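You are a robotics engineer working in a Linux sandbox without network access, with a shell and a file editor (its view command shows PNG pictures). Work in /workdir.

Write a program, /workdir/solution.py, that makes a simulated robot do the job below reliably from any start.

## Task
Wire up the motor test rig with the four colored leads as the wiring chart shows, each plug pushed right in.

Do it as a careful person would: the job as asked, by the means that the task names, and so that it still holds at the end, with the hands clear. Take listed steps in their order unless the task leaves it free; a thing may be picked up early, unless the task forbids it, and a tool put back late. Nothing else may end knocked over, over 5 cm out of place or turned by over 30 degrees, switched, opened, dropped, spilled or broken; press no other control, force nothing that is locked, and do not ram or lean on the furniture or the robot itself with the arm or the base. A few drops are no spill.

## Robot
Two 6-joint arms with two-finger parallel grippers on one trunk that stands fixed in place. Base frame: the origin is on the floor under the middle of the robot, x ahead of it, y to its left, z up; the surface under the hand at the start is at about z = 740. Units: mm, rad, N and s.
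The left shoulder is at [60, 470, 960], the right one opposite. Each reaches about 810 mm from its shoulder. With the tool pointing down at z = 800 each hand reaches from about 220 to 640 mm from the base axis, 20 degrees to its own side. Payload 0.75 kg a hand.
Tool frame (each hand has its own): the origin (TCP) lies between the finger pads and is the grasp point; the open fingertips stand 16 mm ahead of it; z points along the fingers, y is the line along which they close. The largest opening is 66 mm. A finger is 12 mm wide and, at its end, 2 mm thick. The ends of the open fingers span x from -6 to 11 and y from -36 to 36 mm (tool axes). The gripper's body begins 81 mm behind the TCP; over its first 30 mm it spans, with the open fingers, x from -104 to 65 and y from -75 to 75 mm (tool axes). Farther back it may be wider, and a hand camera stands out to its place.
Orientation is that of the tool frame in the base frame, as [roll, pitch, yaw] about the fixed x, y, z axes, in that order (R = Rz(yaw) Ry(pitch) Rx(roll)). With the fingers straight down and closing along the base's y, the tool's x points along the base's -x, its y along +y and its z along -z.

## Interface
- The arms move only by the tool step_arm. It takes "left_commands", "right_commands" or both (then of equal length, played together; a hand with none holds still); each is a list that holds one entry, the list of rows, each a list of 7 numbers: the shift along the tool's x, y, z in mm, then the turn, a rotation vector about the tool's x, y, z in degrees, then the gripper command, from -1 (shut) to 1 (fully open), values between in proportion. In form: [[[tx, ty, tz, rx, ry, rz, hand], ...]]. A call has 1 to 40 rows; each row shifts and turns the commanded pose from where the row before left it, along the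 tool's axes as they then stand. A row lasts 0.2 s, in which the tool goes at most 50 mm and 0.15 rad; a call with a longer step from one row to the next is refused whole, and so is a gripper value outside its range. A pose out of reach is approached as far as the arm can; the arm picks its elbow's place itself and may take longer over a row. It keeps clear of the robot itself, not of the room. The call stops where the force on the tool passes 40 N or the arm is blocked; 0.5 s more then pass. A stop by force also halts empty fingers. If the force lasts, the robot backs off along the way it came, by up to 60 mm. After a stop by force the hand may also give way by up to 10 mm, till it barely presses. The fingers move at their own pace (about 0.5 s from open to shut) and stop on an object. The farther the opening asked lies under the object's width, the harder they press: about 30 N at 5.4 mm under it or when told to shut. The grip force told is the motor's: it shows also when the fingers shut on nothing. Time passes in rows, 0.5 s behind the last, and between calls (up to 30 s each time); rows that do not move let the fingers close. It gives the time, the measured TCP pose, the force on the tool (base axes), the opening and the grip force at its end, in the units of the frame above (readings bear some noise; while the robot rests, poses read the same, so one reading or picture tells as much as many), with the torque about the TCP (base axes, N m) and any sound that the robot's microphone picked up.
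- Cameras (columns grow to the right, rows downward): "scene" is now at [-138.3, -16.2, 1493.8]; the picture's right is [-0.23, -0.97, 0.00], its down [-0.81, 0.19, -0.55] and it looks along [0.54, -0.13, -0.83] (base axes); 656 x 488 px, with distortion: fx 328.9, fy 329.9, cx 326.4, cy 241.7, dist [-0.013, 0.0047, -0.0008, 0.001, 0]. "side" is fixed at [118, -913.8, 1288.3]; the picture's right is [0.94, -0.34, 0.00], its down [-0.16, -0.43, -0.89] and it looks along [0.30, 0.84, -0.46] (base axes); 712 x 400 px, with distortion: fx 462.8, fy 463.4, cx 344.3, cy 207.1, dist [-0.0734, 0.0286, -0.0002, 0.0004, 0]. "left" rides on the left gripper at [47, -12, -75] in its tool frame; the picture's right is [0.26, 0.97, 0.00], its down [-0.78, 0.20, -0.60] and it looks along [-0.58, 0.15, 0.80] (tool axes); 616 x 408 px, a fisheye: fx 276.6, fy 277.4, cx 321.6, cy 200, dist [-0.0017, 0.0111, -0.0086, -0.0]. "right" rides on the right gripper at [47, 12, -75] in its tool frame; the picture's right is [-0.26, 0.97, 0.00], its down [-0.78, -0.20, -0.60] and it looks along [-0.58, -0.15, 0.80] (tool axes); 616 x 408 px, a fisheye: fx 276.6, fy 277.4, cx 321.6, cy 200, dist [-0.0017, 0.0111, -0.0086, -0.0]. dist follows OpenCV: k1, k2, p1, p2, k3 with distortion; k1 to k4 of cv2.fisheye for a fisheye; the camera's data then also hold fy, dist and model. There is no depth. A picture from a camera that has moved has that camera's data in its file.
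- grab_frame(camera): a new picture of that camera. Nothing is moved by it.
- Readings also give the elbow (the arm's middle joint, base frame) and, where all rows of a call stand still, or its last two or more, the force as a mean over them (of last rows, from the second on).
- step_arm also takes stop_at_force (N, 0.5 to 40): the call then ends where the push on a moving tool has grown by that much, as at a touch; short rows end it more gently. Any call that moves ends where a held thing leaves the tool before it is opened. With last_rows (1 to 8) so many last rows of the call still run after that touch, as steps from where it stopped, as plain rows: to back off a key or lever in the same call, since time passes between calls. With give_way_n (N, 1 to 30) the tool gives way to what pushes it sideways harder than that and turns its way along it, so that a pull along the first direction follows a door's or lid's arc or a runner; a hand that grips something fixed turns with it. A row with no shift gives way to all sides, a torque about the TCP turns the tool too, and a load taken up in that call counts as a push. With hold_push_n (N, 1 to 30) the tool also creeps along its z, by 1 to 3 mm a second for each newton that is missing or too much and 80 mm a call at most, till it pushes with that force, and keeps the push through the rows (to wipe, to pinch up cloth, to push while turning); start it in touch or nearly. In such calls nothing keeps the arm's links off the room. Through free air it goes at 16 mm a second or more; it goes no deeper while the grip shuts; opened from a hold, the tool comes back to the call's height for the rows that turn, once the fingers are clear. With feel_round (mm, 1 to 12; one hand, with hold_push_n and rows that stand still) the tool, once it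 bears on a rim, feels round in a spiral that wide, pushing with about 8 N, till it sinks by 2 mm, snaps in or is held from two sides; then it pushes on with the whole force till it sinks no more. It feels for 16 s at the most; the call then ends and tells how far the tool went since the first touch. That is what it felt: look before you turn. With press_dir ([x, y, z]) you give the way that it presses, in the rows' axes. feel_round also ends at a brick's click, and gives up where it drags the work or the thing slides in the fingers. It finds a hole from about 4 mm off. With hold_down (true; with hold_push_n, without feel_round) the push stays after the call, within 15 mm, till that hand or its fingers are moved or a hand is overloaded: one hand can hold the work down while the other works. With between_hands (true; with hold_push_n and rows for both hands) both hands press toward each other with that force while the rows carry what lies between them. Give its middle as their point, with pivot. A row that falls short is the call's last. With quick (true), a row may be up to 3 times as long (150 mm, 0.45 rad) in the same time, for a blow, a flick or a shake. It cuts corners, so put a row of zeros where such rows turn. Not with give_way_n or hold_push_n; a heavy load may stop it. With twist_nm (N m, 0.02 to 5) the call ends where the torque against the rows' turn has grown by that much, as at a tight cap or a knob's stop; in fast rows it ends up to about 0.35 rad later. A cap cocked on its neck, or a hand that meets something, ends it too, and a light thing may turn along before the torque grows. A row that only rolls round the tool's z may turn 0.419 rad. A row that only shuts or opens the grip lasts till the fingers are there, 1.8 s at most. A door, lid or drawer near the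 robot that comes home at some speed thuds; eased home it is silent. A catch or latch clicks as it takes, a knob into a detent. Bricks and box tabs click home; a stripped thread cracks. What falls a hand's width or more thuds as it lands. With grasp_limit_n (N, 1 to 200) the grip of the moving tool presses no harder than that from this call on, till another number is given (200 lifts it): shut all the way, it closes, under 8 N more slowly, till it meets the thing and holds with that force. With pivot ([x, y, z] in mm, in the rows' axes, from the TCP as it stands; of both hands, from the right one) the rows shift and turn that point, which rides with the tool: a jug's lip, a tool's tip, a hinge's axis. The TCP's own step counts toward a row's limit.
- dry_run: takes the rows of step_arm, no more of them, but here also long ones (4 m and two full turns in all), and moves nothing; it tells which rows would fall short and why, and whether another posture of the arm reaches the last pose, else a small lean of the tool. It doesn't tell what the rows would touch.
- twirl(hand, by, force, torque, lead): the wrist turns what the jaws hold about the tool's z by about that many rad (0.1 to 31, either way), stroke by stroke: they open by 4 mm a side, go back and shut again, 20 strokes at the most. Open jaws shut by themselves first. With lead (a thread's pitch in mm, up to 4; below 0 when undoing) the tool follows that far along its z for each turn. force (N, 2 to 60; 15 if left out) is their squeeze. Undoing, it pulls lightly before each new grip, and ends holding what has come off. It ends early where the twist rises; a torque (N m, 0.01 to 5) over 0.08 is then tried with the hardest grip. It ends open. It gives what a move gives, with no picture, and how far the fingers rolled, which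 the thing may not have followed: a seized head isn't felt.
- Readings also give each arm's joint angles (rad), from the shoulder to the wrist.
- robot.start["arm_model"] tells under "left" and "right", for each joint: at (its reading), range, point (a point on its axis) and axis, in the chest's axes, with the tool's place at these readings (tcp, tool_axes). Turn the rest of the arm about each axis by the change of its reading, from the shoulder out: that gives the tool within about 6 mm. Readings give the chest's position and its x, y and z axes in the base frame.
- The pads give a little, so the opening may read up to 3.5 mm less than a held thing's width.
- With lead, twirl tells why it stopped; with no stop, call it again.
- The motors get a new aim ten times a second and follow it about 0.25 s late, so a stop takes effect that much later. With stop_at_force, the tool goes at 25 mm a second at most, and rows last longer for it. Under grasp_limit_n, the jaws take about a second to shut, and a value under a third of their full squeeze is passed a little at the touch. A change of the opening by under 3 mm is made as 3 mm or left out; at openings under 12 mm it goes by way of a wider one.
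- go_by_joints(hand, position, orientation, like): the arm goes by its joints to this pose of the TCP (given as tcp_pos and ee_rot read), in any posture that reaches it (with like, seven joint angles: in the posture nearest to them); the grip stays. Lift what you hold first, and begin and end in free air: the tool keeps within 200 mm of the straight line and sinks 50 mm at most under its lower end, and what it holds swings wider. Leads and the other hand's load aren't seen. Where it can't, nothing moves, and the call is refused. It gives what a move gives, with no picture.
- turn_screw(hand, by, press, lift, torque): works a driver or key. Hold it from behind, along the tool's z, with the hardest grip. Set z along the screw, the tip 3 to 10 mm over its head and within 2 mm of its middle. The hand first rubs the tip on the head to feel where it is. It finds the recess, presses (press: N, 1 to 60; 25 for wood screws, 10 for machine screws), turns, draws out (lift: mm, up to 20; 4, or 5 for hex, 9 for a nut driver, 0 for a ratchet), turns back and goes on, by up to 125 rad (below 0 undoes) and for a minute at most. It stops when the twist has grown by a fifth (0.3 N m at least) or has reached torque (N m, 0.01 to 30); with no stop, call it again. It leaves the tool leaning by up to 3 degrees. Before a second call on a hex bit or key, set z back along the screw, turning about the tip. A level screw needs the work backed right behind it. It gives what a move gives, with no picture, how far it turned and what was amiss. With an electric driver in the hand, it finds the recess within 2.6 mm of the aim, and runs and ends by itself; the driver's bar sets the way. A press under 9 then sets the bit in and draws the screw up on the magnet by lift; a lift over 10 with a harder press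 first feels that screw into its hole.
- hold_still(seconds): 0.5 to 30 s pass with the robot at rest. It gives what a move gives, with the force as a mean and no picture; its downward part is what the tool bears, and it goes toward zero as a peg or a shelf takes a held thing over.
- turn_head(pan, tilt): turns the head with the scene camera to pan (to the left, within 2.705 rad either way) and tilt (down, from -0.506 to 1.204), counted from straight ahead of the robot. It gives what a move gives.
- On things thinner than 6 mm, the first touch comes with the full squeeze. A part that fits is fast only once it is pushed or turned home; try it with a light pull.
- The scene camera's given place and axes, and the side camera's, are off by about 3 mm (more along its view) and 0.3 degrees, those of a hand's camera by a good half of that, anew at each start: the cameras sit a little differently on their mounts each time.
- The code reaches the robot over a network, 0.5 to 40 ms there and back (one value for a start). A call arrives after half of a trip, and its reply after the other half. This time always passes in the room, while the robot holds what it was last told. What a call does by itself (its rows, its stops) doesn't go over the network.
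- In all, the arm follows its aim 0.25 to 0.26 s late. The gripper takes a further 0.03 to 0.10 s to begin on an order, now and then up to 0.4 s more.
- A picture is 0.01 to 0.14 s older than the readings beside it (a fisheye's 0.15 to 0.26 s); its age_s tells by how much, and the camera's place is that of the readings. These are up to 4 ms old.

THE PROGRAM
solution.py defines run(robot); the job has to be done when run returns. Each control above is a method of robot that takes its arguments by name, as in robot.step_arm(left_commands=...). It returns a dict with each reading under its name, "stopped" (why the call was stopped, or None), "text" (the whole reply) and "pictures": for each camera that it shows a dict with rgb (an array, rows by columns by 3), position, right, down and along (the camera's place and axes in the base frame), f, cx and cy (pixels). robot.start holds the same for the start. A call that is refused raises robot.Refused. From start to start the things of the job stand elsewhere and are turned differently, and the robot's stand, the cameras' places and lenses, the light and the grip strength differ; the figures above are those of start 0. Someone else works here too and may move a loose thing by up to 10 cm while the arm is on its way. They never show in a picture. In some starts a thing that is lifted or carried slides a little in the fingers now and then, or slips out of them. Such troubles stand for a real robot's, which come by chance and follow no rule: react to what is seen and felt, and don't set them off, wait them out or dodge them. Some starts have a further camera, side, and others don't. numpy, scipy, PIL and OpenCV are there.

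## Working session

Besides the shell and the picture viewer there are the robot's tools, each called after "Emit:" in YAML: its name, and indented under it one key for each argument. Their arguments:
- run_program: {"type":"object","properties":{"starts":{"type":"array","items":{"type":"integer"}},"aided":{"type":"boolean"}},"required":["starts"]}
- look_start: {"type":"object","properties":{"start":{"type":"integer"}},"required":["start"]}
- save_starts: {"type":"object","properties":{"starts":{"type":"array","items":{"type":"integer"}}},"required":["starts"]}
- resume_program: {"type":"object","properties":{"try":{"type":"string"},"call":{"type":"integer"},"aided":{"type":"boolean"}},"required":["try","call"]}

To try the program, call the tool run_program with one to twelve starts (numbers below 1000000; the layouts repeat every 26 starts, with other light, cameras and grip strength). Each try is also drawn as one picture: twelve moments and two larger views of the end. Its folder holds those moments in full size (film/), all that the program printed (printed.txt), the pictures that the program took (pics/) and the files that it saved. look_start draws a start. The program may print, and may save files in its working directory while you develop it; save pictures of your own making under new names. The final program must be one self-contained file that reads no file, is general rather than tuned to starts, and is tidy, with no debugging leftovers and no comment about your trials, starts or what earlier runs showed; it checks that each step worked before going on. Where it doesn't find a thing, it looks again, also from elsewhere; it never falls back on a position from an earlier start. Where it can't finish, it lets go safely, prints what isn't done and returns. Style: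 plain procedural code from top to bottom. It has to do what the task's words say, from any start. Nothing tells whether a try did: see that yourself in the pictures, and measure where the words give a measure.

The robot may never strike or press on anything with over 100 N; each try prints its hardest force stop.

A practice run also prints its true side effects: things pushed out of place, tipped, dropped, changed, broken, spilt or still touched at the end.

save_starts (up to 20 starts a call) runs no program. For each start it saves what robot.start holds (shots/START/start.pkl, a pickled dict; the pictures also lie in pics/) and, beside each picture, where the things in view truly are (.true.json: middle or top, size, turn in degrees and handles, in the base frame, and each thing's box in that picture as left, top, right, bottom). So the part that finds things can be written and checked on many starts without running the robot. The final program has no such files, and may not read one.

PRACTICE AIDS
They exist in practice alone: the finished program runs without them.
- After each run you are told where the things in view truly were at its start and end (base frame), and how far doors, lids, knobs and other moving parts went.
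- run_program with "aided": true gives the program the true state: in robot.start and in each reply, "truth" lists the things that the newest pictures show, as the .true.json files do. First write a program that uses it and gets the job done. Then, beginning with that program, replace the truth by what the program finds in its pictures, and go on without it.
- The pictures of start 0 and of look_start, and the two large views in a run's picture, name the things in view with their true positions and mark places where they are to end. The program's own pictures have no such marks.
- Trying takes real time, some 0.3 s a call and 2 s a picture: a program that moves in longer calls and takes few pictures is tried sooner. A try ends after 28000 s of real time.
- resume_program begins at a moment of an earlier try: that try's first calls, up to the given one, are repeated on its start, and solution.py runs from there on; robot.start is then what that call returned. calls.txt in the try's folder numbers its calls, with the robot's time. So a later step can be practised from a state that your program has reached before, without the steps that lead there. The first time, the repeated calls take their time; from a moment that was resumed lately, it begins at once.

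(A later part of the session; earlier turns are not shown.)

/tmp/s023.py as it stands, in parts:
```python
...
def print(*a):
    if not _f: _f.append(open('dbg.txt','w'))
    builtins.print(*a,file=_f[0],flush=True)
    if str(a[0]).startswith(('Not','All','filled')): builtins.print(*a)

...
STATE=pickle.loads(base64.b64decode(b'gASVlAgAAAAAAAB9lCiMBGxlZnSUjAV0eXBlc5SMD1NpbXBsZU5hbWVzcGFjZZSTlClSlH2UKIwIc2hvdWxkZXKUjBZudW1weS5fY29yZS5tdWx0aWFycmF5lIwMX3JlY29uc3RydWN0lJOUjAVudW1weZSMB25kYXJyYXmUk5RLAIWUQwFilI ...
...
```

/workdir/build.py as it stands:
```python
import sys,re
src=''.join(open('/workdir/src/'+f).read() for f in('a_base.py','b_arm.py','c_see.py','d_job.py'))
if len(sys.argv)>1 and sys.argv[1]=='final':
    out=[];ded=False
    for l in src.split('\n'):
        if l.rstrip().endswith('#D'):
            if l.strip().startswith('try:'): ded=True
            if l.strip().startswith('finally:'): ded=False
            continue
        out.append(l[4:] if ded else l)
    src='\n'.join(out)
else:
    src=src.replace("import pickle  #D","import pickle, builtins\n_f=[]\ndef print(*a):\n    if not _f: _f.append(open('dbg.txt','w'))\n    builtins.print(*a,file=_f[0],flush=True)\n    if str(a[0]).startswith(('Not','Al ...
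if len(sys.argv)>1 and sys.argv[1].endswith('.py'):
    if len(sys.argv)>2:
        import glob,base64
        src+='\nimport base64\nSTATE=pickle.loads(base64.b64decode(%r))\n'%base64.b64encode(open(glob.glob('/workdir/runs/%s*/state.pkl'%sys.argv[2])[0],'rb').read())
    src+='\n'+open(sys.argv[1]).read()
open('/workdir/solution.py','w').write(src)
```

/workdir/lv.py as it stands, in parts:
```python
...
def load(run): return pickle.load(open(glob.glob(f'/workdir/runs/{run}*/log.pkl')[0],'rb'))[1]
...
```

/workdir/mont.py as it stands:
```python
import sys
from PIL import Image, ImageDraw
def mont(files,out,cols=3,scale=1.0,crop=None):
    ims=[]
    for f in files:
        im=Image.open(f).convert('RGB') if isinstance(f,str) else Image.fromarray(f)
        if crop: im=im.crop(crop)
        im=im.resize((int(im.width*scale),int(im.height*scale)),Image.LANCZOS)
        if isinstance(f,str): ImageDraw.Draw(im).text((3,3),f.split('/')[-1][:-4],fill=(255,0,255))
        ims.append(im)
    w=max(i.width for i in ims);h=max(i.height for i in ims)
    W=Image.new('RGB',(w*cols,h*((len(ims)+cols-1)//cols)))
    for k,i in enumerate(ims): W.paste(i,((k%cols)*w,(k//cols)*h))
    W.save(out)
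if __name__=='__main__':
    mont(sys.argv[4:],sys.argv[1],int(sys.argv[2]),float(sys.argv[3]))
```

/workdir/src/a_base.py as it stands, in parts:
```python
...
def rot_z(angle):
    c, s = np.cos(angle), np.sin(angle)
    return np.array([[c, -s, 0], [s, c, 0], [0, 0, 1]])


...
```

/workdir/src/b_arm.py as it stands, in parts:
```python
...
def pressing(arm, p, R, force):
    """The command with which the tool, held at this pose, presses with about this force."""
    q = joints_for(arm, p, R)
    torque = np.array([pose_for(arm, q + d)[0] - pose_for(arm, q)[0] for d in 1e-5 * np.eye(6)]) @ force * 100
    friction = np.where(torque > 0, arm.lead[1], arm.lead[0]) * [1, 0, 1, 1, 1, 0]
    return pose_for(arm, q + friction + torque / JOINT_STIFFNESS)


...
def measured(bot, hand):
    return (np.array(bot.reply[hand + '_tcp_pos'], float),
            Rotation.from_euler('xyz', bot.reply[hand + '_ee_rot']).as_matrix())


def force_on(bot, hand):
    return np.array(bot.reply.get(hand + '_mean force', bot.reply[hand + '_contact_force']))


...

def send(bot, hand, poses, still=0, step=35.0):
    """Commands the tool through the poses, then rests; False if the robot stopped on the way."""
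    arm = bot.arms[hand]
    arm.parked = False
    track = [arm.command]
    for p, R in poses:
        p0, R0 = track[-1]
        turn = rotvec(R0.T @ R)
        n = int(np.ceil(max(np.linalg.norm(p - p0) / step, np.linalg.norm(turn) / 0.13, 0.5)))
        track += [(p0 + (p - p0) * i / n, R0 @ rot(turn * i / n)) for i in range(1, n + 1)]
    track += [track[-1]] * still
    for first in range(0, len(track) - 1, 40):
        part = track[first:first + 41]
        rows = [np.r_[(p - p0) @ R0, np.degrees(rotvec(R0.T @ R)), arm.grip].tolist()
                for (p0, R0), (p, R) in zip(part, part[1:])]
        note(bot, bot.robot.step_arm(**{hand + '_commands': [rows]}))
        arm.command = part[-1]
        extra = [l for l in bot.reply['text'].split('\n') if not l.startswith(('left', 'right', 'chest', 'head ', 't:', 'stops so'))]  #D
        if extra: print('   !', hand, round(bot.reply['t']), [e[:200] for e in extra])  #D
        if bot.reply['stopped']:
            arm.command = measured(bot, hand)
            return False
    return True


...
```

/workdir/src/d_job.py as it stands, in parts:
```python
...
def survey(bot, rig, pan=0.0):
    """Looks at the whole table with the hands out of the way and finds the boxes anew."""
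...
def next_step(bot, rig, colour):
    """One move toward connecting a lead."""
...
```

```bash
cd /workdir; cat lv.py; cut -c1-170 runs/029_start1/dbg.txt | grep -E "^(==|RESULT|     push|     in|   check|   !| plan|   grip|   down)" | sed 's/  */ /g' | sed -n '14,200p' | grep -v "^ in [-1]\|^ in 0 [-13]"
```

```text
"log viewer: python lv.py RUN idx,idx.. [zoom]  (re-runs the vision of each logged look and draws it)"
import sys,glob,builtins
exec(''.join(open('/workdir/src/'+f).read() for f in('a_base.py','b_arm.py','c_see.py','d_job.py')))
from mont import mont
def load(run): return pickle.load(open(glob.glob(f'/workdir/runs/{run}*/log.pkl')[0],'rb'))[1]
def view_of(e): return make_view(SimpleNamespace(reply=e['reply']),e['camera'],e['picture'])
def redo(e):
    v=view_of(e); t=e['tag']; o=None
    if t[0] in('hover','near'): o=plug_on_table(v,t[1],t[2],50 if t[0]=='hover' else 20)
    if t[0]=='held': o=plug_in_hand(v,t[1],t[2])
    if t[0]=='box': o=box_from_hand(v,t[1][0],*t[2])
    if t[0] in('socket','home'): h=plug_in_hand(v,t[1],t[5]); o=h,socket_from_hand(v,t[2],t[3],t[4],h[0],6,3)
    if t[0]=='check':
        p,Q,s=box_from_hand(v,t[2][0],*t[3]); o=gap_at_socket(v,t[1],p+Q@socket_offset(t[2]),Q)
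    return v,o
def draw(v,k,crop=None,dots=True):
    g=min(2.2,190/np.percentile(v['image'],85)); im=cv2.resize(np.clip(v['image']*g,0,255).astype(np.uint8),None,fx=k,fy=k,interpolation=cv2.INTER_CUBIC)
    if dots:
      for c in cv2.findContours((v['clear']>.5).astype(np.uint8),cv2.RETR_LIST,cv2.CHAIN_APPROX_SIMPLE)[0]: cv2.polylines(im,[((c+.5)*k).astype(np.int32)],True,(0,200,255),1)
      for d in v.get('dbg',[]):
        for u,w,r in zip(d['u'],d['w0'],d['r']): cv2.circle(im,(int(round((u[0]+.5)*k-.5)),int(round((u[1]+.5)*k-.5))),1 if k>=2 else 0,(0,255,0) if w>.3 and abs(r)<1 else (255,0,255),-1)
    if crop: im=im[int(crop[1]*k):int(crop[3]*k),int(crop[0]*k):int(crop[2]*k)]
    return np.ascontiguousarray(im)
if __name__=='__main__':
    L=load(sys.argv[1])
    if len(sys.argv)==2: print(' '.join(f"{i}:{e['tag'][0]}" for i,e in enumerate(L))); sys.exit()
    mode=sys.argv[3] if len(sys.argv)>3 else 'f'; ims=[]
    for i in eval('list(np.r_['+sys.argv[2]+'])'):
        e=L[i]; v,o=redo(e); x=305 if e['camera']=='left' else 325
        if mode[0]=='f': im=draw(v,1,None,mode[-1]!='n')
        elif mode[0]=='s': im=draw(v,2,(130,190,530,400),mode[-1]!='n')
        elif mode[0]=='m': im=draw(v,2,(200,20,440,260),mode[-1]!='n')
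        else: im=draw(v,3,(x-50,70,x+50,240),mode[-1]!='n')
        sh=' %.2f %.2f'%(o[0][1],o[1][1]) if e['tag'][0] in('socket','home') else ' %.2f'%o[-1] if e['tag'][0] in('held','box','check') else ''
        cv2.putText(im,f"{i} {e['tag'][0]}"+sh,(3,14),0,.5,(255,255,0),1); ims.append(im)
    mont(ims,'/workdir/v/a.png',min(len(ims),dict(f=3,m=4,z=6,s=2)[mode[0]]))
RESULT in
== red 96
 plan left [388. 70. 745.5] 10 tilt 0.62 False ('supply', '+') 0 2.3
 down [ 0.4 -0.3 -3.7] -6.0 [-6.2 8. 7.5] 2.5
 grip 9.9 33.6 [ 1. -1.3 -3.8]
 in 0 0 -0.4:0 1.5:0 4.5:-0 6.0:-2 6.5:-6 8.1:-7 [ 8.1 -0.2 -1.5] [-6.8 5.4 3.1] red[436 83 781]/-90/89
 push 7 [ 5.1 1.1 -0.7] [-5.9 1.3 2.3] red[441 84 780]/-90/90
 push 7 [ 7.3 0.4 -1.3] [-8.6 0.7 2.7] red[443 84 780]/-90/90
 ! left 154 ['heard: snap']
 push 8 [11.9 0.3 -1.4] [-6.6 0. 1.8] red[448 84 780]/-91/90
 check ('supply', '+') [ 0.5 -7.6 2. ] 0.87 gap -0.2 1.0
RESULT in
== blue 164
 plan right [ 380. -148. 745.5] -20 tilt 0.45 False ('controller', 'OUT B') 0 0.6
 down [-0. 1.8 -3.3] -6.0 [-9.8 -8.4 11.3] 2.2
 grip 9.9 33.1 [ 0.6 3. -3.3]
 in 0 0 -0.6:0 1.2:0 4.0:0 5.4:-1 6.7:-3 6.9:-3 10.1:-3 [10.1 0.5 -3.3] [-2.9 1.3 -0.5] blu[ 441 -146 779]/-96/92
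 push 7 [ 6.2 0.6 -0.3] [-4.1 1.2 0.6] blu[ 447 -146 779]/-96/93
 push 7 [ 7.9 1.5 -1.1] [-12.9 -4.2 7. ] blu[ 449 -146 779]/-97/93
 push 8 [10.4 2.1 -1.1] [-12.7 -6. 5.2] blu[ 452 -146 779]/-97/93
 push 8 [13.6 2.8 -1.3] [-9.6 -4.1 3.7] blu[ 455 -145 779]/-97/93
 push 9 [15.6 2.8 -1. ] [-12.1 -3. 3.8] blu[ 457 -146 779]/-96/93
 push 10 [19.6 2.7 -1.1] [-12.7 -3.4 5.7] blu[ 461 -147 779]/-96/93
RESULT not in
 down [ 0.9 0.3 -0.2] -2.0 [0. 1.9 9.9] 2.3
== blue 257
 plan right [ 378. -150. 745.5] -20 tilt 0.45 False ('controller', 'OUT B') 0 0.6
 down [ 1. 1.8 -3.8] -6.0 [-2.2 0.9 13.5] 2.6
 grip 9.9 33.0 [ 0.8 2.4 -3.8]
 in 0 0 -0.0:0 2.2:0 3.8:1 4.9:-1 6.0:-2 8.4:-3 9.6:-6 [ 9.6 1. -2.4] [-5.8 -2.1 0.8] blu[ 455 -148 779]/-93/92
 push 7 [ 4.7 0.5 -0.6] [-5.6 -1.7 2.8] blu[ 460 -148 779]/-94/93
 push 7 [ 7. 1.1 -0.7] [-12.6 -7.7 7.2] blu[ 462 -147 779]/-94/93
 push 8 [ 9.4 1.7 -0.6] [-10.8 -5.2 3.7] blu[ 465 -147 779]/-95/93
 push 8 [13.4 2.4 -0.7] [-10.7 -5.7 5. ] blu[ 469 -147 779]/-94/93
 push 9 [17.9 2.4 -0.5] [-10.1 -5.6 4.7] blu[ 473 -148 779]/-94/93
 push 10 [23.1 3.1 -0.6] [-9. -1.2 3.8] blu[ 479 -147 779]/-93/93
RESULT not in
 down [ 0.8 0.6 -0.1] -2.0 [-3. -1.3 9.2] 2.3
 ! right 343 ['stopped in row 1 (right hand): the force on the tool passed its limit at 41 N (the readings are from after the stop); the commanded pose is now the measu
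== blue 348
 plan right [ 374. -152. 745.5] -20 tilt 0.45 False ('controller', 'OUT B') 0 0.6
 down [ 1.1 0.7 -3.2] -6.0 [-4.4 -5. 12.4] 2.6
 grip 9.9 32.5 [ 1.5 2.5 -3.4]
 in 0 0 -0.6:-0 3.2:-0 4.4:2 5.8:-1 5.9:-3 10.1:-4 10.6:-5 [10.6 1.2 -2.5] [-4.5 -1.8 0.3] blu[ 474 -148 780]/-91/90
 push 7 [ 6.5 0.4 -0.3] [-6.8 -3.1 0.9] blu[ 480 -148 780]/-91/91
 push 7 [ 9.7 1. -0.9] [-10.3 -3.8 2.5] blu[ 483 -148 780]/-92/91
 push 8 [13.1 0.4 -0.7] [-11.8 -6.1 2. ] blu[ 487 -149 780]/-92/91
 push 8 [18.5 -0.1 -0.7] [-7.8 -3.3 1.8] blu[ 492 -149 780]/-91/91
RESULT not in
 down [ 1. -0.1 -0.5] -2.0 [-1.7 -2.3 7. ] 2.4
== blue 432
 plan right [ 368. -242. 745.5] -30 tilt 0.45 False ('motor', 'M1') 0 0.7
 down [ 0.2 0.1 -3.2] -6.0 [-10.7 -9.7 17.1] 2.8
 grip 9.9 32.8 [ 1.8 2.3 -3.4]
 in 0 0 -1.6:-1 0.6:-1 3.5:-1 4.8:-2 7.2:-2 8.2:-4 9.1:-6 [ 9.1 1.1 -1.8] [-5.9 -0.4 1.4] blu[ 468 -273 781]/-93/89
 push 7 [ 5.6 0.6 -0.4] [-0.3 -0.1 -1.7] blu[ 473 -273 780]/-93/89
 ! right 487 ['heard: snap']
 push 7 [10. 0.9 -0.6] [-3. -1.4 -1.7] blu[ 478 -273 780]/-93/89
 check ('motor', 'M1') [ -5.8 -12.1 -3.7] 0.9 gap 0.8 0.73
RESULT in
== blue 496
 plan right [ 384. -144. 745.5] 30 tilt 0.35 False ('controller', 'OUT B') 0 1.9
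 down [ 1.3 0.4 -4.4] -6.0 [-6.2 -7.3 7.3] 2.8
 grip 9.9 32.6 [ 1.4 2. -4.5]
 in 0 0 -0.2:1 1.8:-1 4.6:-1 6.3:-2 7.2:-1 7.4:-4 9.0:-8 [ 9. 1.2 -1. ] [-8. -2.3 2.9] blu[ 485 -150 779]/-88/91
 push 7 [ 4.6 0.1 -0. ] [-7.7 -2.8 -2.4] blu[ 490 -150 779]/-88/91
 push 7 [ 7.4 0.4 -0.2] [-9.2 -3. -1.1] blu[ 493 -150 779]/-89/92
 push 8 [10.4 -0.8 0. ] [-13.1 -6.5 0.4] blu[ 496 -152 779]/-89/91
 push 8 [14.3 -1.3 0.1] [-9.9 -2.7 -0. ] blu[ 499 -152 779]/-88/91
 push 9 [17.6 -3.2 -0.1] [-9.9 -2.9 0.4] blu[ 503 -154 779]/-87/91
 push 10 [21.2 -4.2 0.1] [-10.5 -2.1 0.7] blu[ 506 -155 779]/-87/91
RESULT not in
 down [ 1.5 0.9 -3. ] -6.0 [-0.3 -0.7 8. ] 2.5
== yellow 589
 plan left [378. 150. 745.5] -10 tilt 0.25 False ('controller', 'OUT A') namespace(p=array([390. , 20. , 745.5]), heading=np.float64(0.0)) 3.8
 down [-0.5 -0.5 -6. ] -8.0 [-4.2 1.3 15.3] 2.4
 grip 9.9 32.8 [ 1.4 3.5 -6.1]
RESULT relay
 down [ 1.3 -0.7 -3.9] -8.0 [ 0.1 -0.3 9.8] 1.8
== yellow 635
 plan right [398. 24. 745.5] 0 tilt 0.35 False ('motor', 'M2') 0 1.2
 down [-0.1 -0.3 -3.5] -6.0 [ -6.3 -10.4 7.1] 1.9
 grip 9.9 32.7 [ 0.6 0.6 -3.6]
 in 0 0 -1.4:-0 0.3:-0 2.0:0 4.6:-0 7.7:-3 8.0:-5 12.1:-5 [12.1 1.8 -1.2] [-4.6 -1. 2.7] yel[ 469 -317 781]/-93/87
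 push 7 [ 3.9 0.2 -1.2] [-8.7 -2.9 3.2] yel[ 473 -317 781]/-93/89
 ! right 692 ['heard: snap']
 push 7 [ 8.1 0.3 -1.8] [-8.1 -2.6 3.5] yel[ 477 -317 780]/-93/90
 check ('motor', 'M2') [ -6.8 -11.3 -2.9] 0.85 gap -0.4 1.0
RESULT in
== yellow 701
 plan right [362. -26. 745.5] 80 tilt 0.45 False ('controller', 'OUT A') 0 0.6
 down [ 1.5 -0.3 -5.2] -8.0 [-0.4 -5.6 12.4] 2.2
 grip 9.9 32.5 [ 0.8 1.3 -5.6]
 ! right 728 ['heard: pop']
 in 0 0 -0.1:-1 2.0:-1 4.3:-2 6.3:-2 8.0:-7 [ 8. 1.4 -0.5] [-6.5 -4.7 2.4] yel[ 494 -112 780]/-84/90
 push 7 [ 6.5 -0.5 -0.3] [-4.3 -1.2 -2.9] yel[ 500 -112 780]/-84/90
 push 7 [10. 0.1 -1.4] [-7.5 -0.6 -0.4] yel[ 504 -112 779]/-84/91
 ! right 760 ['heard: snap']
 push 8 [12.9 0. -1.7] [-13.9 -3.5 3.4] yel[ 507 -112 779]/-84/92
 check ('controller', 'OUT A') [ -5.4 -10.7 -2.8] 0.89 gap 0.4 1.0
RESULT in
== black 770
 plan right [ 400. -266. 745.5] -180 tilt 0 False ('controller', 'IN-') namespace(p=array([310. , 0. , 745.5]), heading=np.float64(1.5707963267948966)) 4.4
 plan right [ 398.3 -268.3 746.4] 0 tilt 0.45 False ('controller', 'IN-') 0 1.5
 plan right [ 391.5 -279.8 748.7] 172 tilt 0.12 False ('controller', 'IN-') namespace(p=array([410. , 0. , 745.5]), heading=np.float64(1.5707963267948966)) 3.7
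 plan right [ 400.9 -272.7 751.5] -11 tilt 0.45 False ('controller', 'IN-') 0 0.6
RESULT not taken
== black 821
 plan right [ 400. -266. 745.5] -180 tilt 0 False ('controller', 'IN-') namespace(p=array([310. , 0. , 745.5]), heading=np.float64(1.5707963267948966)) 4.4
 plan right [ 398.3 -268.1 745. ] -1 tilt 0.45 False ('controller', 'IN-') 0 1.5
 plan right [ 392.8 -279.8 746.3] 177 tilt 0.12 False ('controller', 'IN-') namespace(p=array([410. , 0. , 745.5]), heading=np.float64(1.5707963267948966)) 3.7
 plan right [ 399.9 -272.5 748.5] -12 tilt 0.45 False ('controller', 'IN-') 0 0.6
RESULT not taken
== black 861
 plan right [ 400. -266. 745.5] -180 tilt 0 False ('controller', 'IN-') namespace(p=array([310. , 0. , 745.5]), heading=np.float64(1.5707963267948966)) 4.4
 plan right [ 398.3 -268.3 745. ] 0 tilt 0.45 False ('controller', 'IN-') 0 1.5
 plan right [ 383.3 -278.6 756. ] 173 tilt 0.12 False ('controller', 'IN-') namespace(p=array([410. , 0. , 745.5]), heading=np.float64(1.5707963267948966)) 3.7
RESULT not taken
== black 898
 plan right [ 400. -266. 745.5] -180 tilt 0 False ('controller', 'IN-') namespace(p=array([310. , 0. , 745.5]), heading=np.float64(1.5707963267948966)) 4.4
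 plan right [ 398.3 -268.3 745.4] 0 tilt 0.45 False ('controller', 'IN-') 0 1.5
 plan right [ 387.6 -279.2 751.5] 173 tilt 0.12 False ('controller', 'IN-') namespace(p=array([410. , 0. , 745.5]), heading=np.float64(1.5707963267948966)) 3.7
 plan right [ 400.6 -272.4 750. ] -10 tilt 0.45 False ('controller', 'IN-') 0 0.7
RESULT not taken
== black 948
 plan right [ 400. -266. 745.5] -180 tilt 0 False ('controller', 'IN-') namespace(p=array([310. , 0. , 745.5]), heading=np.float64(1.5707963267948966)) 4.4
 plan right [ 399.4 -269.9 749.5] -4 tilt 0.45 False ('controller', 'IN-') 0 1.1
 plan right [ 388.5 -278.7 751.4] 177 tilt 0.12 False ('controller', 'IN-') namespace(p=array([410. , 0. , 745.5]), heading=np.float64(1.5707963267948966)) 3.6
 plan right [ 402.9 -273.2 751.5] -12 tilt 0.45 False ('controller', 'IN-') 0 0.6
RESULT not taken
```

```bash
cd /workdir && python - <<'EOF'
a=open('src/b_arm.py').read()
a=a.replace("def send(bot, hand, poses, still=0, step=35.0):","def send(bot, hand, poses, still=0, step=35.0, **options):")
a=a.replace("step_arm(**{hand + '_commands': [rows]})","step_arm(**{hand + '_commands': [rows]}, **options)")
open('src/b_arm.py','w').write(a)
EOF
cat > exp/common.py <<'EOF'
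class Stop(Exception): pass
def rel(bot, colour):
    T = bot.reply.get('truth', []); tcp = np.array(bot.reply[bot.hand + '_tcp_pos'])
    P = [t for t in T if t['name'] == colour + ' plug' and np.linalg.norm(t['centre'] - tcp) < 35]; B = [t for t in T if t['name'] == 'speed controller']
    if not P or not B: return ''
    P, B = P[0], B[0]; Q = rot_z(np.radians(B['yaw'] + 90))
    l = (np.array(P['centre']) - B['centre']) @ Q
    if not hasattr(bot, 'b0'): bot.b0 = np.r_[B['centre'][:2], B['yaw']]
    return 'gap %.0f z%d yaw %d tilt %d box %s' % (-l[0] - 76, P['centre'][2] - 780, P['yaw'] - B['yaw'], P['tilt'] - 90, (np.r_[B['centre'][:2], B['yaw']] - bot.b0).astype(int))
def push_home(bot, hand, R):
    st = bot.state; st['rig'].map = None
    pickle.dump((bot.arms, st, bot.reply['t']), open('state.pkl', 'wb'))
    print('STOP', bot.reply['t'], bot.robot.n)
    strategy(bot, hand, R, st['colour']); raise Stop
class Count:
    def __init__(s, r): s.r, s.n, s.start, s.Refused = r, 0, r.start, r.Refused
    def __getattr__(s, k):
        def f(**a): s.n += 1; return getattr(s.r, k)(**a)
        return f
def wire_up(bot, rig):
    bot.robot = Count(bot.robot)
    try:
        survey(bot, rig); rig.wiring = {'blue': [('controller', 'OUT B')] * 2}
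        for _ in range(3): next_step(bot, rig, 'blue'); survey(bot, rig)
    except Stop: pass
if 'STATE' in globals():
  def run(robot):
    if isinstance(STATE, dict):
        arms, st, t = min(STATE.values(), key=lambda s: np.linalg.norm(s[0][s[1]['hand']].command[0] - robot.start[s[1]['hand'] + '_tcp_pos']) + 10 * abs(s[2] - robot.start['t']))
    bot = SimpleNamespace(robot=robot, reply=robot.start, pan=0.0, arms=arms, log=[], tag=None, snaps=0, hand=st['hand'])
    robot.grab_frame(camera=st['hand'])
    strategy(bot, st['hand'], st['R'], st['colour'])
EOF
python - <<'EOF'
s=open('/workdir/build.py').read()
s=s.replace("""base64.b64encode(open(glob.glob('/workdir/runs/%s*/state.pkl'%sys.argv[2])[0],'rb').read())""","""base64.b64encode(__import__('pickle').dumps({f:__import__('pickle').load(open(f,'rb')) for f in glob.glob('/workdir/runs/%s*/state.pkl'%sys.argv[2])}))""")
s=s.replace("src+='\\n'+open(sys.argv[1]).read()","src+='\\n'+open('/workdir/exp/common.py').read()+open(sys.argv[1]).read()")
open('/workdir/build.py','w').write(s)
EOF
cat > exp/a.py <<'EOF'
def strategy(bot, hand, R, colour):
    arm = bot.arms[hand]; first = measured(bot, hand)[0]
    print('P start', rel(bot, colour))
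    for push, ry, rz in ((6, 5, 7), (7, 5, 9), (7, 3, 7), (8, 5, 9), (8, 3, 7), (9, 5, 9), (9, 3, 7), (10, 5, 9)):
        p, T = pressing(arm, *measured(bot, hand), push * R[:, 0])
        circle = [(p + R @ [0, ry * np.sin(a * 1.5), rz * np.sin(a) + 1], T) for a in np.arange(1, 17) * np.pi / 4]
        send(bot, hand, circle, still=1, grasp_limit_n=9)
        print('P', push, (measured(bot, hand)[0] - first) @ R, force_on(bot, hand) @ R, bot.reply[hand + '_opening'], rel(bot, colour), 'SNAP' * bot.snaps)
        if bot.snaps: break
EOF
python build.py exp/a.py && python -c "import solution"
```

```text
(no output)
```

Emit:
run_program:
  starts: [1,2,3,4,5,6,8,9]
  aided: true

```text
start 1: the program ran to its end; ended at 91 s after 59 calls; force stops 0; side effects: rig speed is still touched; rig blue lead a is still touched; picture: runs/030_start1/film.png
truly, at the start (base frame, mm): red lead middle [283.0, -22.0, 743.0]; red plug middle [373.0, 52.0, 745.0], turned -73.0 degrees; red plug middle [399.0, -34.0, 745.0], turned -73.0 degrees; black lead middle [298.0, -318.0, 743.0]; black plug middle [406.0, -272.0, 745.0], turned -89.0 degrees; black plug middle [406.0, -362.0, 745.0], turned -89.0 degrees; yellow lead middle [287.0, 221.0, 743.0]; yellow plug middle [404.0, 234.0, 745.0], turned -106.0 degrees; yellow plug middle [379.0, 148.0, 745.0], turned -106.0 degrees; blue lead middle [262.0, -165.0, 743.0]; blue plug middle [379.0, -151.0, 745.0], turned -106.0 degrees; blue plug middle [354.0, -238.0, 745.0], turned -106.0 degrees; bench supply middle [519.0, 104.0, 796.0], turned -91.0 degrees; speed controller middle [534.0, -88.0, 789.0], turned -93.0 degrees; motor stand middle [555.0, -300.0, 806.0], turned -93.0 degrees; distance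 sensor middle [418.0, 375.0, 763.0], turned -90.0 degrees
truly, at the end (base frame, mm): red lead middle [283.0, -22.0, 743.0]; red plug middle [373.0, 52.0, 745.0], turned -73.0 degrees; red plug middle [399.0, -34.0, 745.0], turned -73.0 degrees; black lead middle [298.0, -318.0, 743.0]; black plug middle [406.0, -272.0, 745.0], turned -89.0 degrees; black plug middle [406.0, -362.0, 745.0], turned -89.0 degrees; yellow lead middle [287.0, 221.0, 743.0]; yellow plug middle [404.0, 234.0, 745.0], turned -106.0 degrees; yellow plug middle [379.0, 148.0, 745.0], turned -106.0 degrees; blue lead middle [318.0, -159.0, 753.0]; blue plug middle [460.0, -165.0, 780.0], turned -91.0 degrees; blue plug middle [359.0, -243.0, 745.0], turned -114.0 degrees; speed controller middle [540.0, -92.0, 789.0], turned -89.0 degrees; motor stand middle [555.0, -300.0, 806.0], turned -93.0 degrees; rover controller middle [289.0, 403.0, 749.0], turned -98.0 degrees; gear motor middle [288.0, 498.0, 751.0], turned -175.0 degrees

start 2: the program ran to its end; ended at 432 s after 453 calls; force stops 0; side effects: none; picture: runs/030_start2/film.png
truly, at the start (base frame, mm): red lead middle [267.0, 127.0, 743.0]; red plug middle [383.0, 112.0, 745.0], turned -120.0 degrees; red plug middle [338.0, 34.0, 745.0], turned -120.0 degrees; black lead middle [359.0, -348.0, 743.0]; black plug middle [429.0, -253.0, 745.0], turned -59.0 degrees; black plug middle [476.0, -331.0, 745.0], turned -59.0 degrees; yellow lead middle [304.0, 310.0, 743.0]; yellow plug middle [420.0, 297.0, 745.0], turned -119.0 degrees; yellow plug middle [377.0, 218.0, 745.0], turned -119.0 degrees; blue lead middle [314.0, -152.0, 743.0]; blue plug middle [401.0, -73.0, 745.0], turned -70.0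 degrees; blue plug middle [431.0, -157.0, 745.0], turned -70.0 degrees; speed controller middle [532.0, -7.0, 789.0], turned -91.0 degrees; bench supply middle [569.0, 204.0, 796.0], turned -67.0 degrees; motor stand middle [568.0, -216.0, 806.0], turned -103.0 degrees; distance sensor middle [418.0, 475.0, 763.0], turned -90.0 degrees
truly, at the end (base frame, mm): red lead middle [267.0, 127.0, 743.0]; red plug middle [383.0, 112.0, 745.0], turned -120.0 degrees; red plug middle [338.0, 34.0, 745.0], turned -120.0 degrees; black lead middle [359.0, -348.0, 743.0]; black plug middle [429.0, -253.0, 745.0], turned -59.0 degrees; black plug middle [476.0, -331.0, 745.0], turned -59.0 degrees; yellow lead middle [304.0, 310.0, 743.0]; yellow plug middle [420.0, 297.0, 745.0], turned -119.0 degrees; yellow plug middle [377.0, 218.0, 745.0], turned -119.0 degrees; blue lead middle [313.0, -111.0, 743.0]; blue plug middle [421.0, -74.0, 745.0], turned -90.0 degrees; blue plug middle [422.0, -149.0, 745.0], turned -88.0 degrees; rover controller middle [289.0, 503.0, 749.0], turned -98.0 degrees; distance sensor middle [418.0, 475.0, 763.0], turned -90.0 degrees; lithium cell middle [424.0, 532.0, 755.0], turned -90.0 degrees; gear motor middle [288.0, 598.0, 751.0], turned -175.0 degrees

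start 3: the program ran to its end; ended at 89 s after 59 calls; force stops 0; side effects: rig speed is still touched; rig blue lead b is still touched; picture: runs/030_start3/film.png
truly, at the start (base frame, mm): red lead middle [324.0, 43.0, 744.0]; red plug middle [431.0, 90.0, 745.0], turned -88.0 degrees; red plug middle [433.0, 0.0, 745.0], turned -89.0 degrees; black lead middle [260.0, -199.0, 743.0]; black plug middle [376.0, -218.0, 745.0], turned -122.0 degrees; black plug middle [328.0, -294.0, 745.0], turned -122.0 degrees; yellow lead middle [316.0, 277.0, 743.0]; yellow plug middle [432.0, 259.0, 745.0], turned -121.0 degrees; yellow plug middle [385.0, 182.0, 745.0], turned -121.0 degrees; blue lead middle [309.0, 15.0, 743.0]; blue plug middle [422.0, 51.0, 745.0], turned -91.0 degrees; blue plug middle [412.0, -39.0, 745.0], turned -97.0 degrees; bench supply middle [569.0, 198.0, 796.0], turned -85.0 degrees; speed controller middle [563.0, 3.0, 789.0], turned -89.0 degrees; distance sensor middle [418.0, 475.0, 763.0], turned -90.0 degrees; motor stand middle [544.0, -236.0, 806.0], turned -116.0 degrees
truly, at the end (base frame, mm): red lead middle [326.0, 35.0, 744.0]; red plug middle [431.0, 90.0, 745.0], turned -87.0 degrees; red plug middle [435.0, 0.0, 745.0], turned -80.0 degrees; black lead middle [260.0, -199.0, 743.0]; black plug middle [376.0, -218.0, 745.0], turned -122.0 degrees; black plug middle [328.0, -294.0, 745.0], turned -122.0 degrees; yellow lead middle [316.0, 277.0, 743.0]; yellow plug middle [432.0, 259.0, 745.0], turned -121.0 degrees; yellow plug middle [385.0, 182.0, 745.0], turned -121.0 degrees; blue lead middle [388.0, -62.0, 753.0]; blue plug middle [425.0, 58.0, 745.0], turned -61.0 degrees; blue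 plug middle [531.0, -104.0, 780.0], turned -76.0 degrees; speed controller middle [590.0, -12.0, 789.0], turned -72.0 degrees; motor stand middle [544.0, -236.0, 806.0], turned -116.0 degrees; wiring chart middle [774.0, 19.0, 873.0], turned -87.0 degrees; rover controller middle [289.0, 503.0, 749.0], turned -98.0 degrees

start 4: the program ran to its end; ended at 90 s after 60 calls; force stops 0; side effects: rig blue lead a is still touched; picture: runs/030_start4/film.png
truly, at the start (base frame, mm): red lead middle [292.0, 38.0, 743.0]; red plug middle [408.0, 57.0, 745.0], turned -104.0 degrees; red plug middle [387.0, -30.0, 745.0], turned -104.0 degrees; black lead middle [300.0, -411.0, 743.0]; black plug middle [377.0, -323.0, 745.0], turned -64.0 degrees; black plug middle [417.0, -403.0, 745.0], turned -64.0 degrees; yellow lead middle [247.0, 101.0, 744.0]; yellow plug middle [323.0, 189.0, 745.0], turned -63.0 degrees; yellow plug middle [364.0, 110.0, 746.0], turned -65.0 degrees; blue lead middle [326.0, -231.0, 743.0]; blue plug middle [404.0, -144.0, 745.0], turned -64.0 degrees; blue plug middle [442.0, -225.0, 745.0], turned -64.0 degrees; bench supply middle [550.0, 105.0, 796.0], turned -97.0 degrees; speed controller middle [560.0, -88.0, 789.0], turned -88.0 degrees; motor stand middle [568.0, -289.0, 806.0], turned -100.0 degrees; distance sensor middle [418.0, 375.0, 763.0], turned -90.0 degrees
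truly, at the end (base frame, mm): red lead middle [292.0, 38.0, 743.0]; red plug middle [408.0, 57.0, 745.0], turned -104.0 degrees; red plug middle [387.0, -30.0, 745.0], turned -104.0 degrees; black lead middle [300.0, -411.0, 743.0]; black plug middle [377.0, -323.0, 745.0], turned -64.0 degrees; black plug middle [417.0, -403.0, 745.0], turned -64.0 degrees; yellow lead middle [247.0, 101.0, 744.0]; yellow plug middle [323.0, 189.0, 745.0], turned -63.0 degrees; yellow plug middle [364.0, 110.0, 746.0], turned -65.0 degrees; blue lead middle [377.0, -201.0, 754.0]; blue plug middle [510.0, -186.0, 780.0], turned -79.0 degrees; blue plug middle [448.0, -225.0, 745.0], turned -74.0 degrees; speed controller middle [575.0, -98.0, 789.0], turned -77.0 degrees; motor stand middle [568.0, -289.0, 806.0], turned -100.0 degrees; wiring chart middle [762.0, -93.0, 873.0], turned -91.0 degrees; rover controller middle [289.0, 403.0, 749.0], turned -98.0 degrees

start 5: the program ran to its end; ended at 124 s after 99 calls; force stops 0; side effects: rig speed is still touched; rig blue lead a is still touched; picture: runs/030_start5/film.png
truly, at the start (base frame, mm): red lead middle [250.0, 49.0, 743.0]; red plug middle [356.0, 100.0, 745.0], turned -87.0 degrees; red plug middle [361.0, 10.0, 745.0], turned -87.0 degrees; black lead middle [267.0, -264.0, 743.0]; black plug middle [335.0, -169.0, 745.0], turned -59.0 degrees; black plug middle [383.0, -245.0, 745.0], turned -58.0 degrees; yellow lead middle [257.0, 212.0, 743.0]; yellow plug middle [357.0, 274.0, 745.0], turned -81.0 degrees; yellow plug middle [371.0, 185.0, 745.0], turned -81.0 degrees; blue lead middle [295.0, -176.0, 744.0]; blue plug middle [379.0, -94.0, 745.0], turned -68.0 degrees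; blue plug middle [412.0, -178.0, 745.0], turned -68.0 degrees; motor stand middle [557.0, -219.0, 806.0], turned -104.0 degrees; speed controller middle [525.0, -15.0, 789.0], turned -97.0 degrees; bench supply middle [530.0, 197.0, 796.0], turned -95.0 degrees
truly, at the end (base frame, mm): red lead middle [250.0, 49.0, 743.0]; red plug middle [356.0, 100.0, 745.0], turned -87.0 degrees; red plug middle [361.0, 10.0, 745.0], turned -87.0 degrees; black lead middle [267.0, -264.0, 743.0]; black plug middle [335.0, -169.0, 745.0], turned -59.0 degrees; black plug middle [383.0, -245.0, 745.0], turned -58.0 degrees; yellow lead middle [257.0, 212.0, 743.0]; yellow plug middle [357.0, 274.0, 745.0], turned -81.0 degrees; yellow plug middle [371.0, 185.0, 745.0], turned -81.0 degrees; blue lead middle [329.0, -105.0, 753.0]; blue plug middle [453.0, -97.0, 780.0], turned -92.0 degrees; blue plug middle [413.0, -167.0, 745.0], turned -108.0 degrees; speed controller middle [535.0, -25.0, 789.0], turned -90.0 degrees; motor stand middle [557.0, -219.0, 806.0], turned -104.0 degrees; rover controller middle [289.0, 503.0, 749.0], turned -98.0 degrees; distance sensor middle [418.0, 475.0, 763.0], turned -90.0 degrees

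start 6: the program ran to its end; ended at 89 s after 60 calls; force stops 0; side effects: rig speed is still touched; rig blue lead a is still touched; picture: runs/030_start6/film.png
truly, at the start (base frame, mm): red lead middle [347.0, -87.0, 744.0]; red plug middle [448.0, -34.0, 745.0], turned -85.0 degrees; red plug middle [461.0, -123.0, 745.0], turned -87.0 degrees; black lead middle [348.0, -281.0, 743.0]; black plug middle [455.0, -231.0, 745.0], turned -87.0 degrees; black plug middle [459.0, -321.0, 745.0], turned -87.0 degrees; yellow lead middle [316.0, 99.0, 743.0]; yellow plug middle [423.0, 145.0, 745.0], turned -89.0 degrees; yellow plug middle [425.0, 55.0, 745.0], turned -89.0 degrees; blue lead middle [338.0, -133.0, 743.0]; blue plug middle [444.0, -85.0, 745.0], turned -87.0 degrees; blue plug middle [448.0, -174.0, 745.0], turned -88.0 degrees; motor stand middle [591.0, -274.0, 806.0], turned -111.0 degrees; bench supply middle [618.0, 136.0, 796.0], turned -88.0 degrees; speed controller middle [597.0, -64.0, 789.0], turned -101.0 degrees; red thumb nut middle [484.0, -658.0, 837.0], turned -90.0 degrees
truly, at the end (base frame, mm): red lead middle [347.0, -88.0, 744.0]; red plug middle [448.0, -34.0, 745.0], turned -85.0 degrees; red plug middle [461.0, -123.0, 745.0], turned -87.0 degrees; black lead middle [348.0, -281.0, 743.0]; black plug middle [455.0, -231.0, 745.0], turned -87.0 degrees; black plug middle [459.0, -321.0, 745.0], turned -87.0 degrees; yellow lead middle [316.0, 99.0, 743.0]; yellow plug middle [423.0, 145.0, 745.0], turned -89.0 degrees; yellow plug middle [425.0, 55.0, 745.0], turned -89.0 degrees; blue lead middle [400.0, -140.0, 753.0]; blue plug middle [541.0, -154.0, 780.0], turned -90.0 degrees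; blue plug middle [452.0, -183.0, 745.0], turned -91.0 degrees; speed controller middle [620.0, -78.0, 789.0], turned -86.0 degrees; motor stand middle [591.0, -274.0, 806.0], turned -111.0 degrees; rover controller middle [339.0, 453.0, 749.0], turned -98.0 degrees; gear motor middle [338.0, 548.0, 751.0], turned -175.0 degrees

start 8: the program ran to its end; ended at 230 s after 209 calls; force stops 0; side effects: rig speed is still touched; rig blue lead a is still touched; picture: runs/030_start8/film.png
truly, at the start (base frame, mm): red lead middle [295.0, 116.0, 743.0]; red plug middle [403.0, 162.0, 745.0], turned -90.0 degrees; red plug middle [403.0, 72.0, 745.0], turned -90.0 degrees; black lead middle [245.0, -268.0, 743.0]; black plug middle [340.0, -199.0, 745.0], turned -76.0 degrees; black plug middle [361.0, -287.0, 745.0], turned -76.0 degrees; yellow lead middle [270.0, 314.0, 743.0]; yellow plug middle [387.0, 307.0, 745.0], turned -116.0 degrees; yellow plug middle [348.0, 226.0, 745.0], turned -116.0 degrees; blue lead middle [314.0, 7.0, 743.0]; blue plug middle [431.0, 0.0, 745.0], turned -116.0 degrees; blue plug middle [392.0, -81.0, 745.0], turned -116.0 degrees; motor stand middle [518.0, -183.0, 806.0], turned -89.0 degrees; speed controller middle [548.0, 13.0, 789.0], turned -89.0 degrees; bench supply middle [549.0, 206.0, 796.0], turned -87.0 degrees
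truly, at the end (base frame, mm): red lead middle [295.0, 116.0, 743.0]; red plug middle [403.0, 162.0, 745.0], turned -90.0 degrees; red plug middle [403.0, 72.0, 745.0], turned -90.0 degrees; black lead middle [245.0, -268.0, 743.0]; black plug middle [340.0, -199.0, 745.0], turned -76.0 degrees; black plug middle [361.0, -287.0, 745.0], turned -76.0 degrees; yellow lead middle [270.0, 314.0, 743.0]; yellow plug middle [387.0, 307.0, 745.0], turned -116.0 degrees; yellow plug middle [348.0, 226.0, 745.0], turned -116.0 degrees; blue lead middle [368.0, -87.0, 752.0]; blue plug middle [500.0, -77.0, 780.0], turned -82.0 degrees; blue plug middle [440.0, -106.0, 745.0], turned -74.0 degrees; speed controller middle [568.0, 9.0, 789.0], turned -78.0 degrees; motor stand middle [518.0, -183.0, 806.0], turned -89.0 degrees; wiring chart middle [763.0, -108.0, 873.0], turned -91.0 degrees; rover controller middle [289.0, 503.0, 749.0], turned -98.0 degrees

start 9: the program ran to its end; ended at 92 s after 62 calls; force stops 0; side effects: rig speed is still touched; rig blue lead a is still touched; picture: runs/030_start9/film.png
truly, at the start (base frame, mm): red lead middle [248.0, 163.0, 743.0]; red plug middle [365.0, 148.0, 745.0], turned -120.0 degrees; red plug middle [320.0, 70.0, 745.0], turned -120.0 degrees; black lead middle [244.0, -226.0, 743.0]; black plug middle [340.0, -159.0, 745.0], turned -78.0 degrees; black plug middle [359.0, -247.0, 745.0], turned -78.0 degrees; yellow lead middle [241.0, 303.0, 743.0]; yellow plug middle [358.0, 296.0, 745.0], turned -116.0 degrees; yellow plug middle [319.0, 215.0, 745.0], turned -116.0 degrees; blue lead middle [253.0, -16.0, 743.0]; blue plug middle [370.0, -30.0, 745.0], turned -120.0 degrees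; blue plug middle [325.0, -108.0, 745.0], turned -120.0 degrees; bench supply middle [515.0, 250.0, 796.0], turned -97.0 degrees; motor stand middle [516.0, -170.0, 806.0], turned -104.0 degrees; speed controller middle [514.0, 52.0, 789.0], turned -93.0 degrees; distance sensor middle [368.0, 525.0, 763.0], turned -90.0 degrees
truly, at the end (base frame, mm): red lead middle [248.0, 163.0, 743.0]; red plug middle [365.0, 148.0, 745.0], turned -120.0 degrees; red plug middle [320.0, 70.0, 745.0], turned -120.0 degrees; black lead middle [244.0, -226.0, 743.0]; black plug middle [340.0, -159.0, 745.0], turned -78.0 degrees; black plug middle [359.0, -247.0, 745.0], turned -78.0 degrees; yellow lead middle [241.0, 303.0, 743.0]; yellow plug middle [358.0, 296.0, 745.0], turned -116.0 degrees; yellow plug middle [319.0, 215.0, 745.0], turned -116.0 degrees; blue lead middle [315.0, -24.0, 753.0]; blue plug middle [459.0, -37.0, 780.0], turned -85.0 degrees; blue plug middle [331.0, -121.0, 745.0], turned -130.0 degrees; speed controller middle [532.0, 44.0, 789.0], turned -83.0 degrees; motor stand middle [516.0, -170.0, 806.0], turned -104.0 degrees; red thumb nut middle [384.0, -558.0, 837.0], turned -90.0 degrees; wiring chart middle [712.0, 53.0, 873.0], turned -91.0 degrees
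truly, parts that move: motor pinion turns from 0 (shut) to 360 (open) degrees: 0 at the start, 0 to 0 on the way, 0 at the end
```

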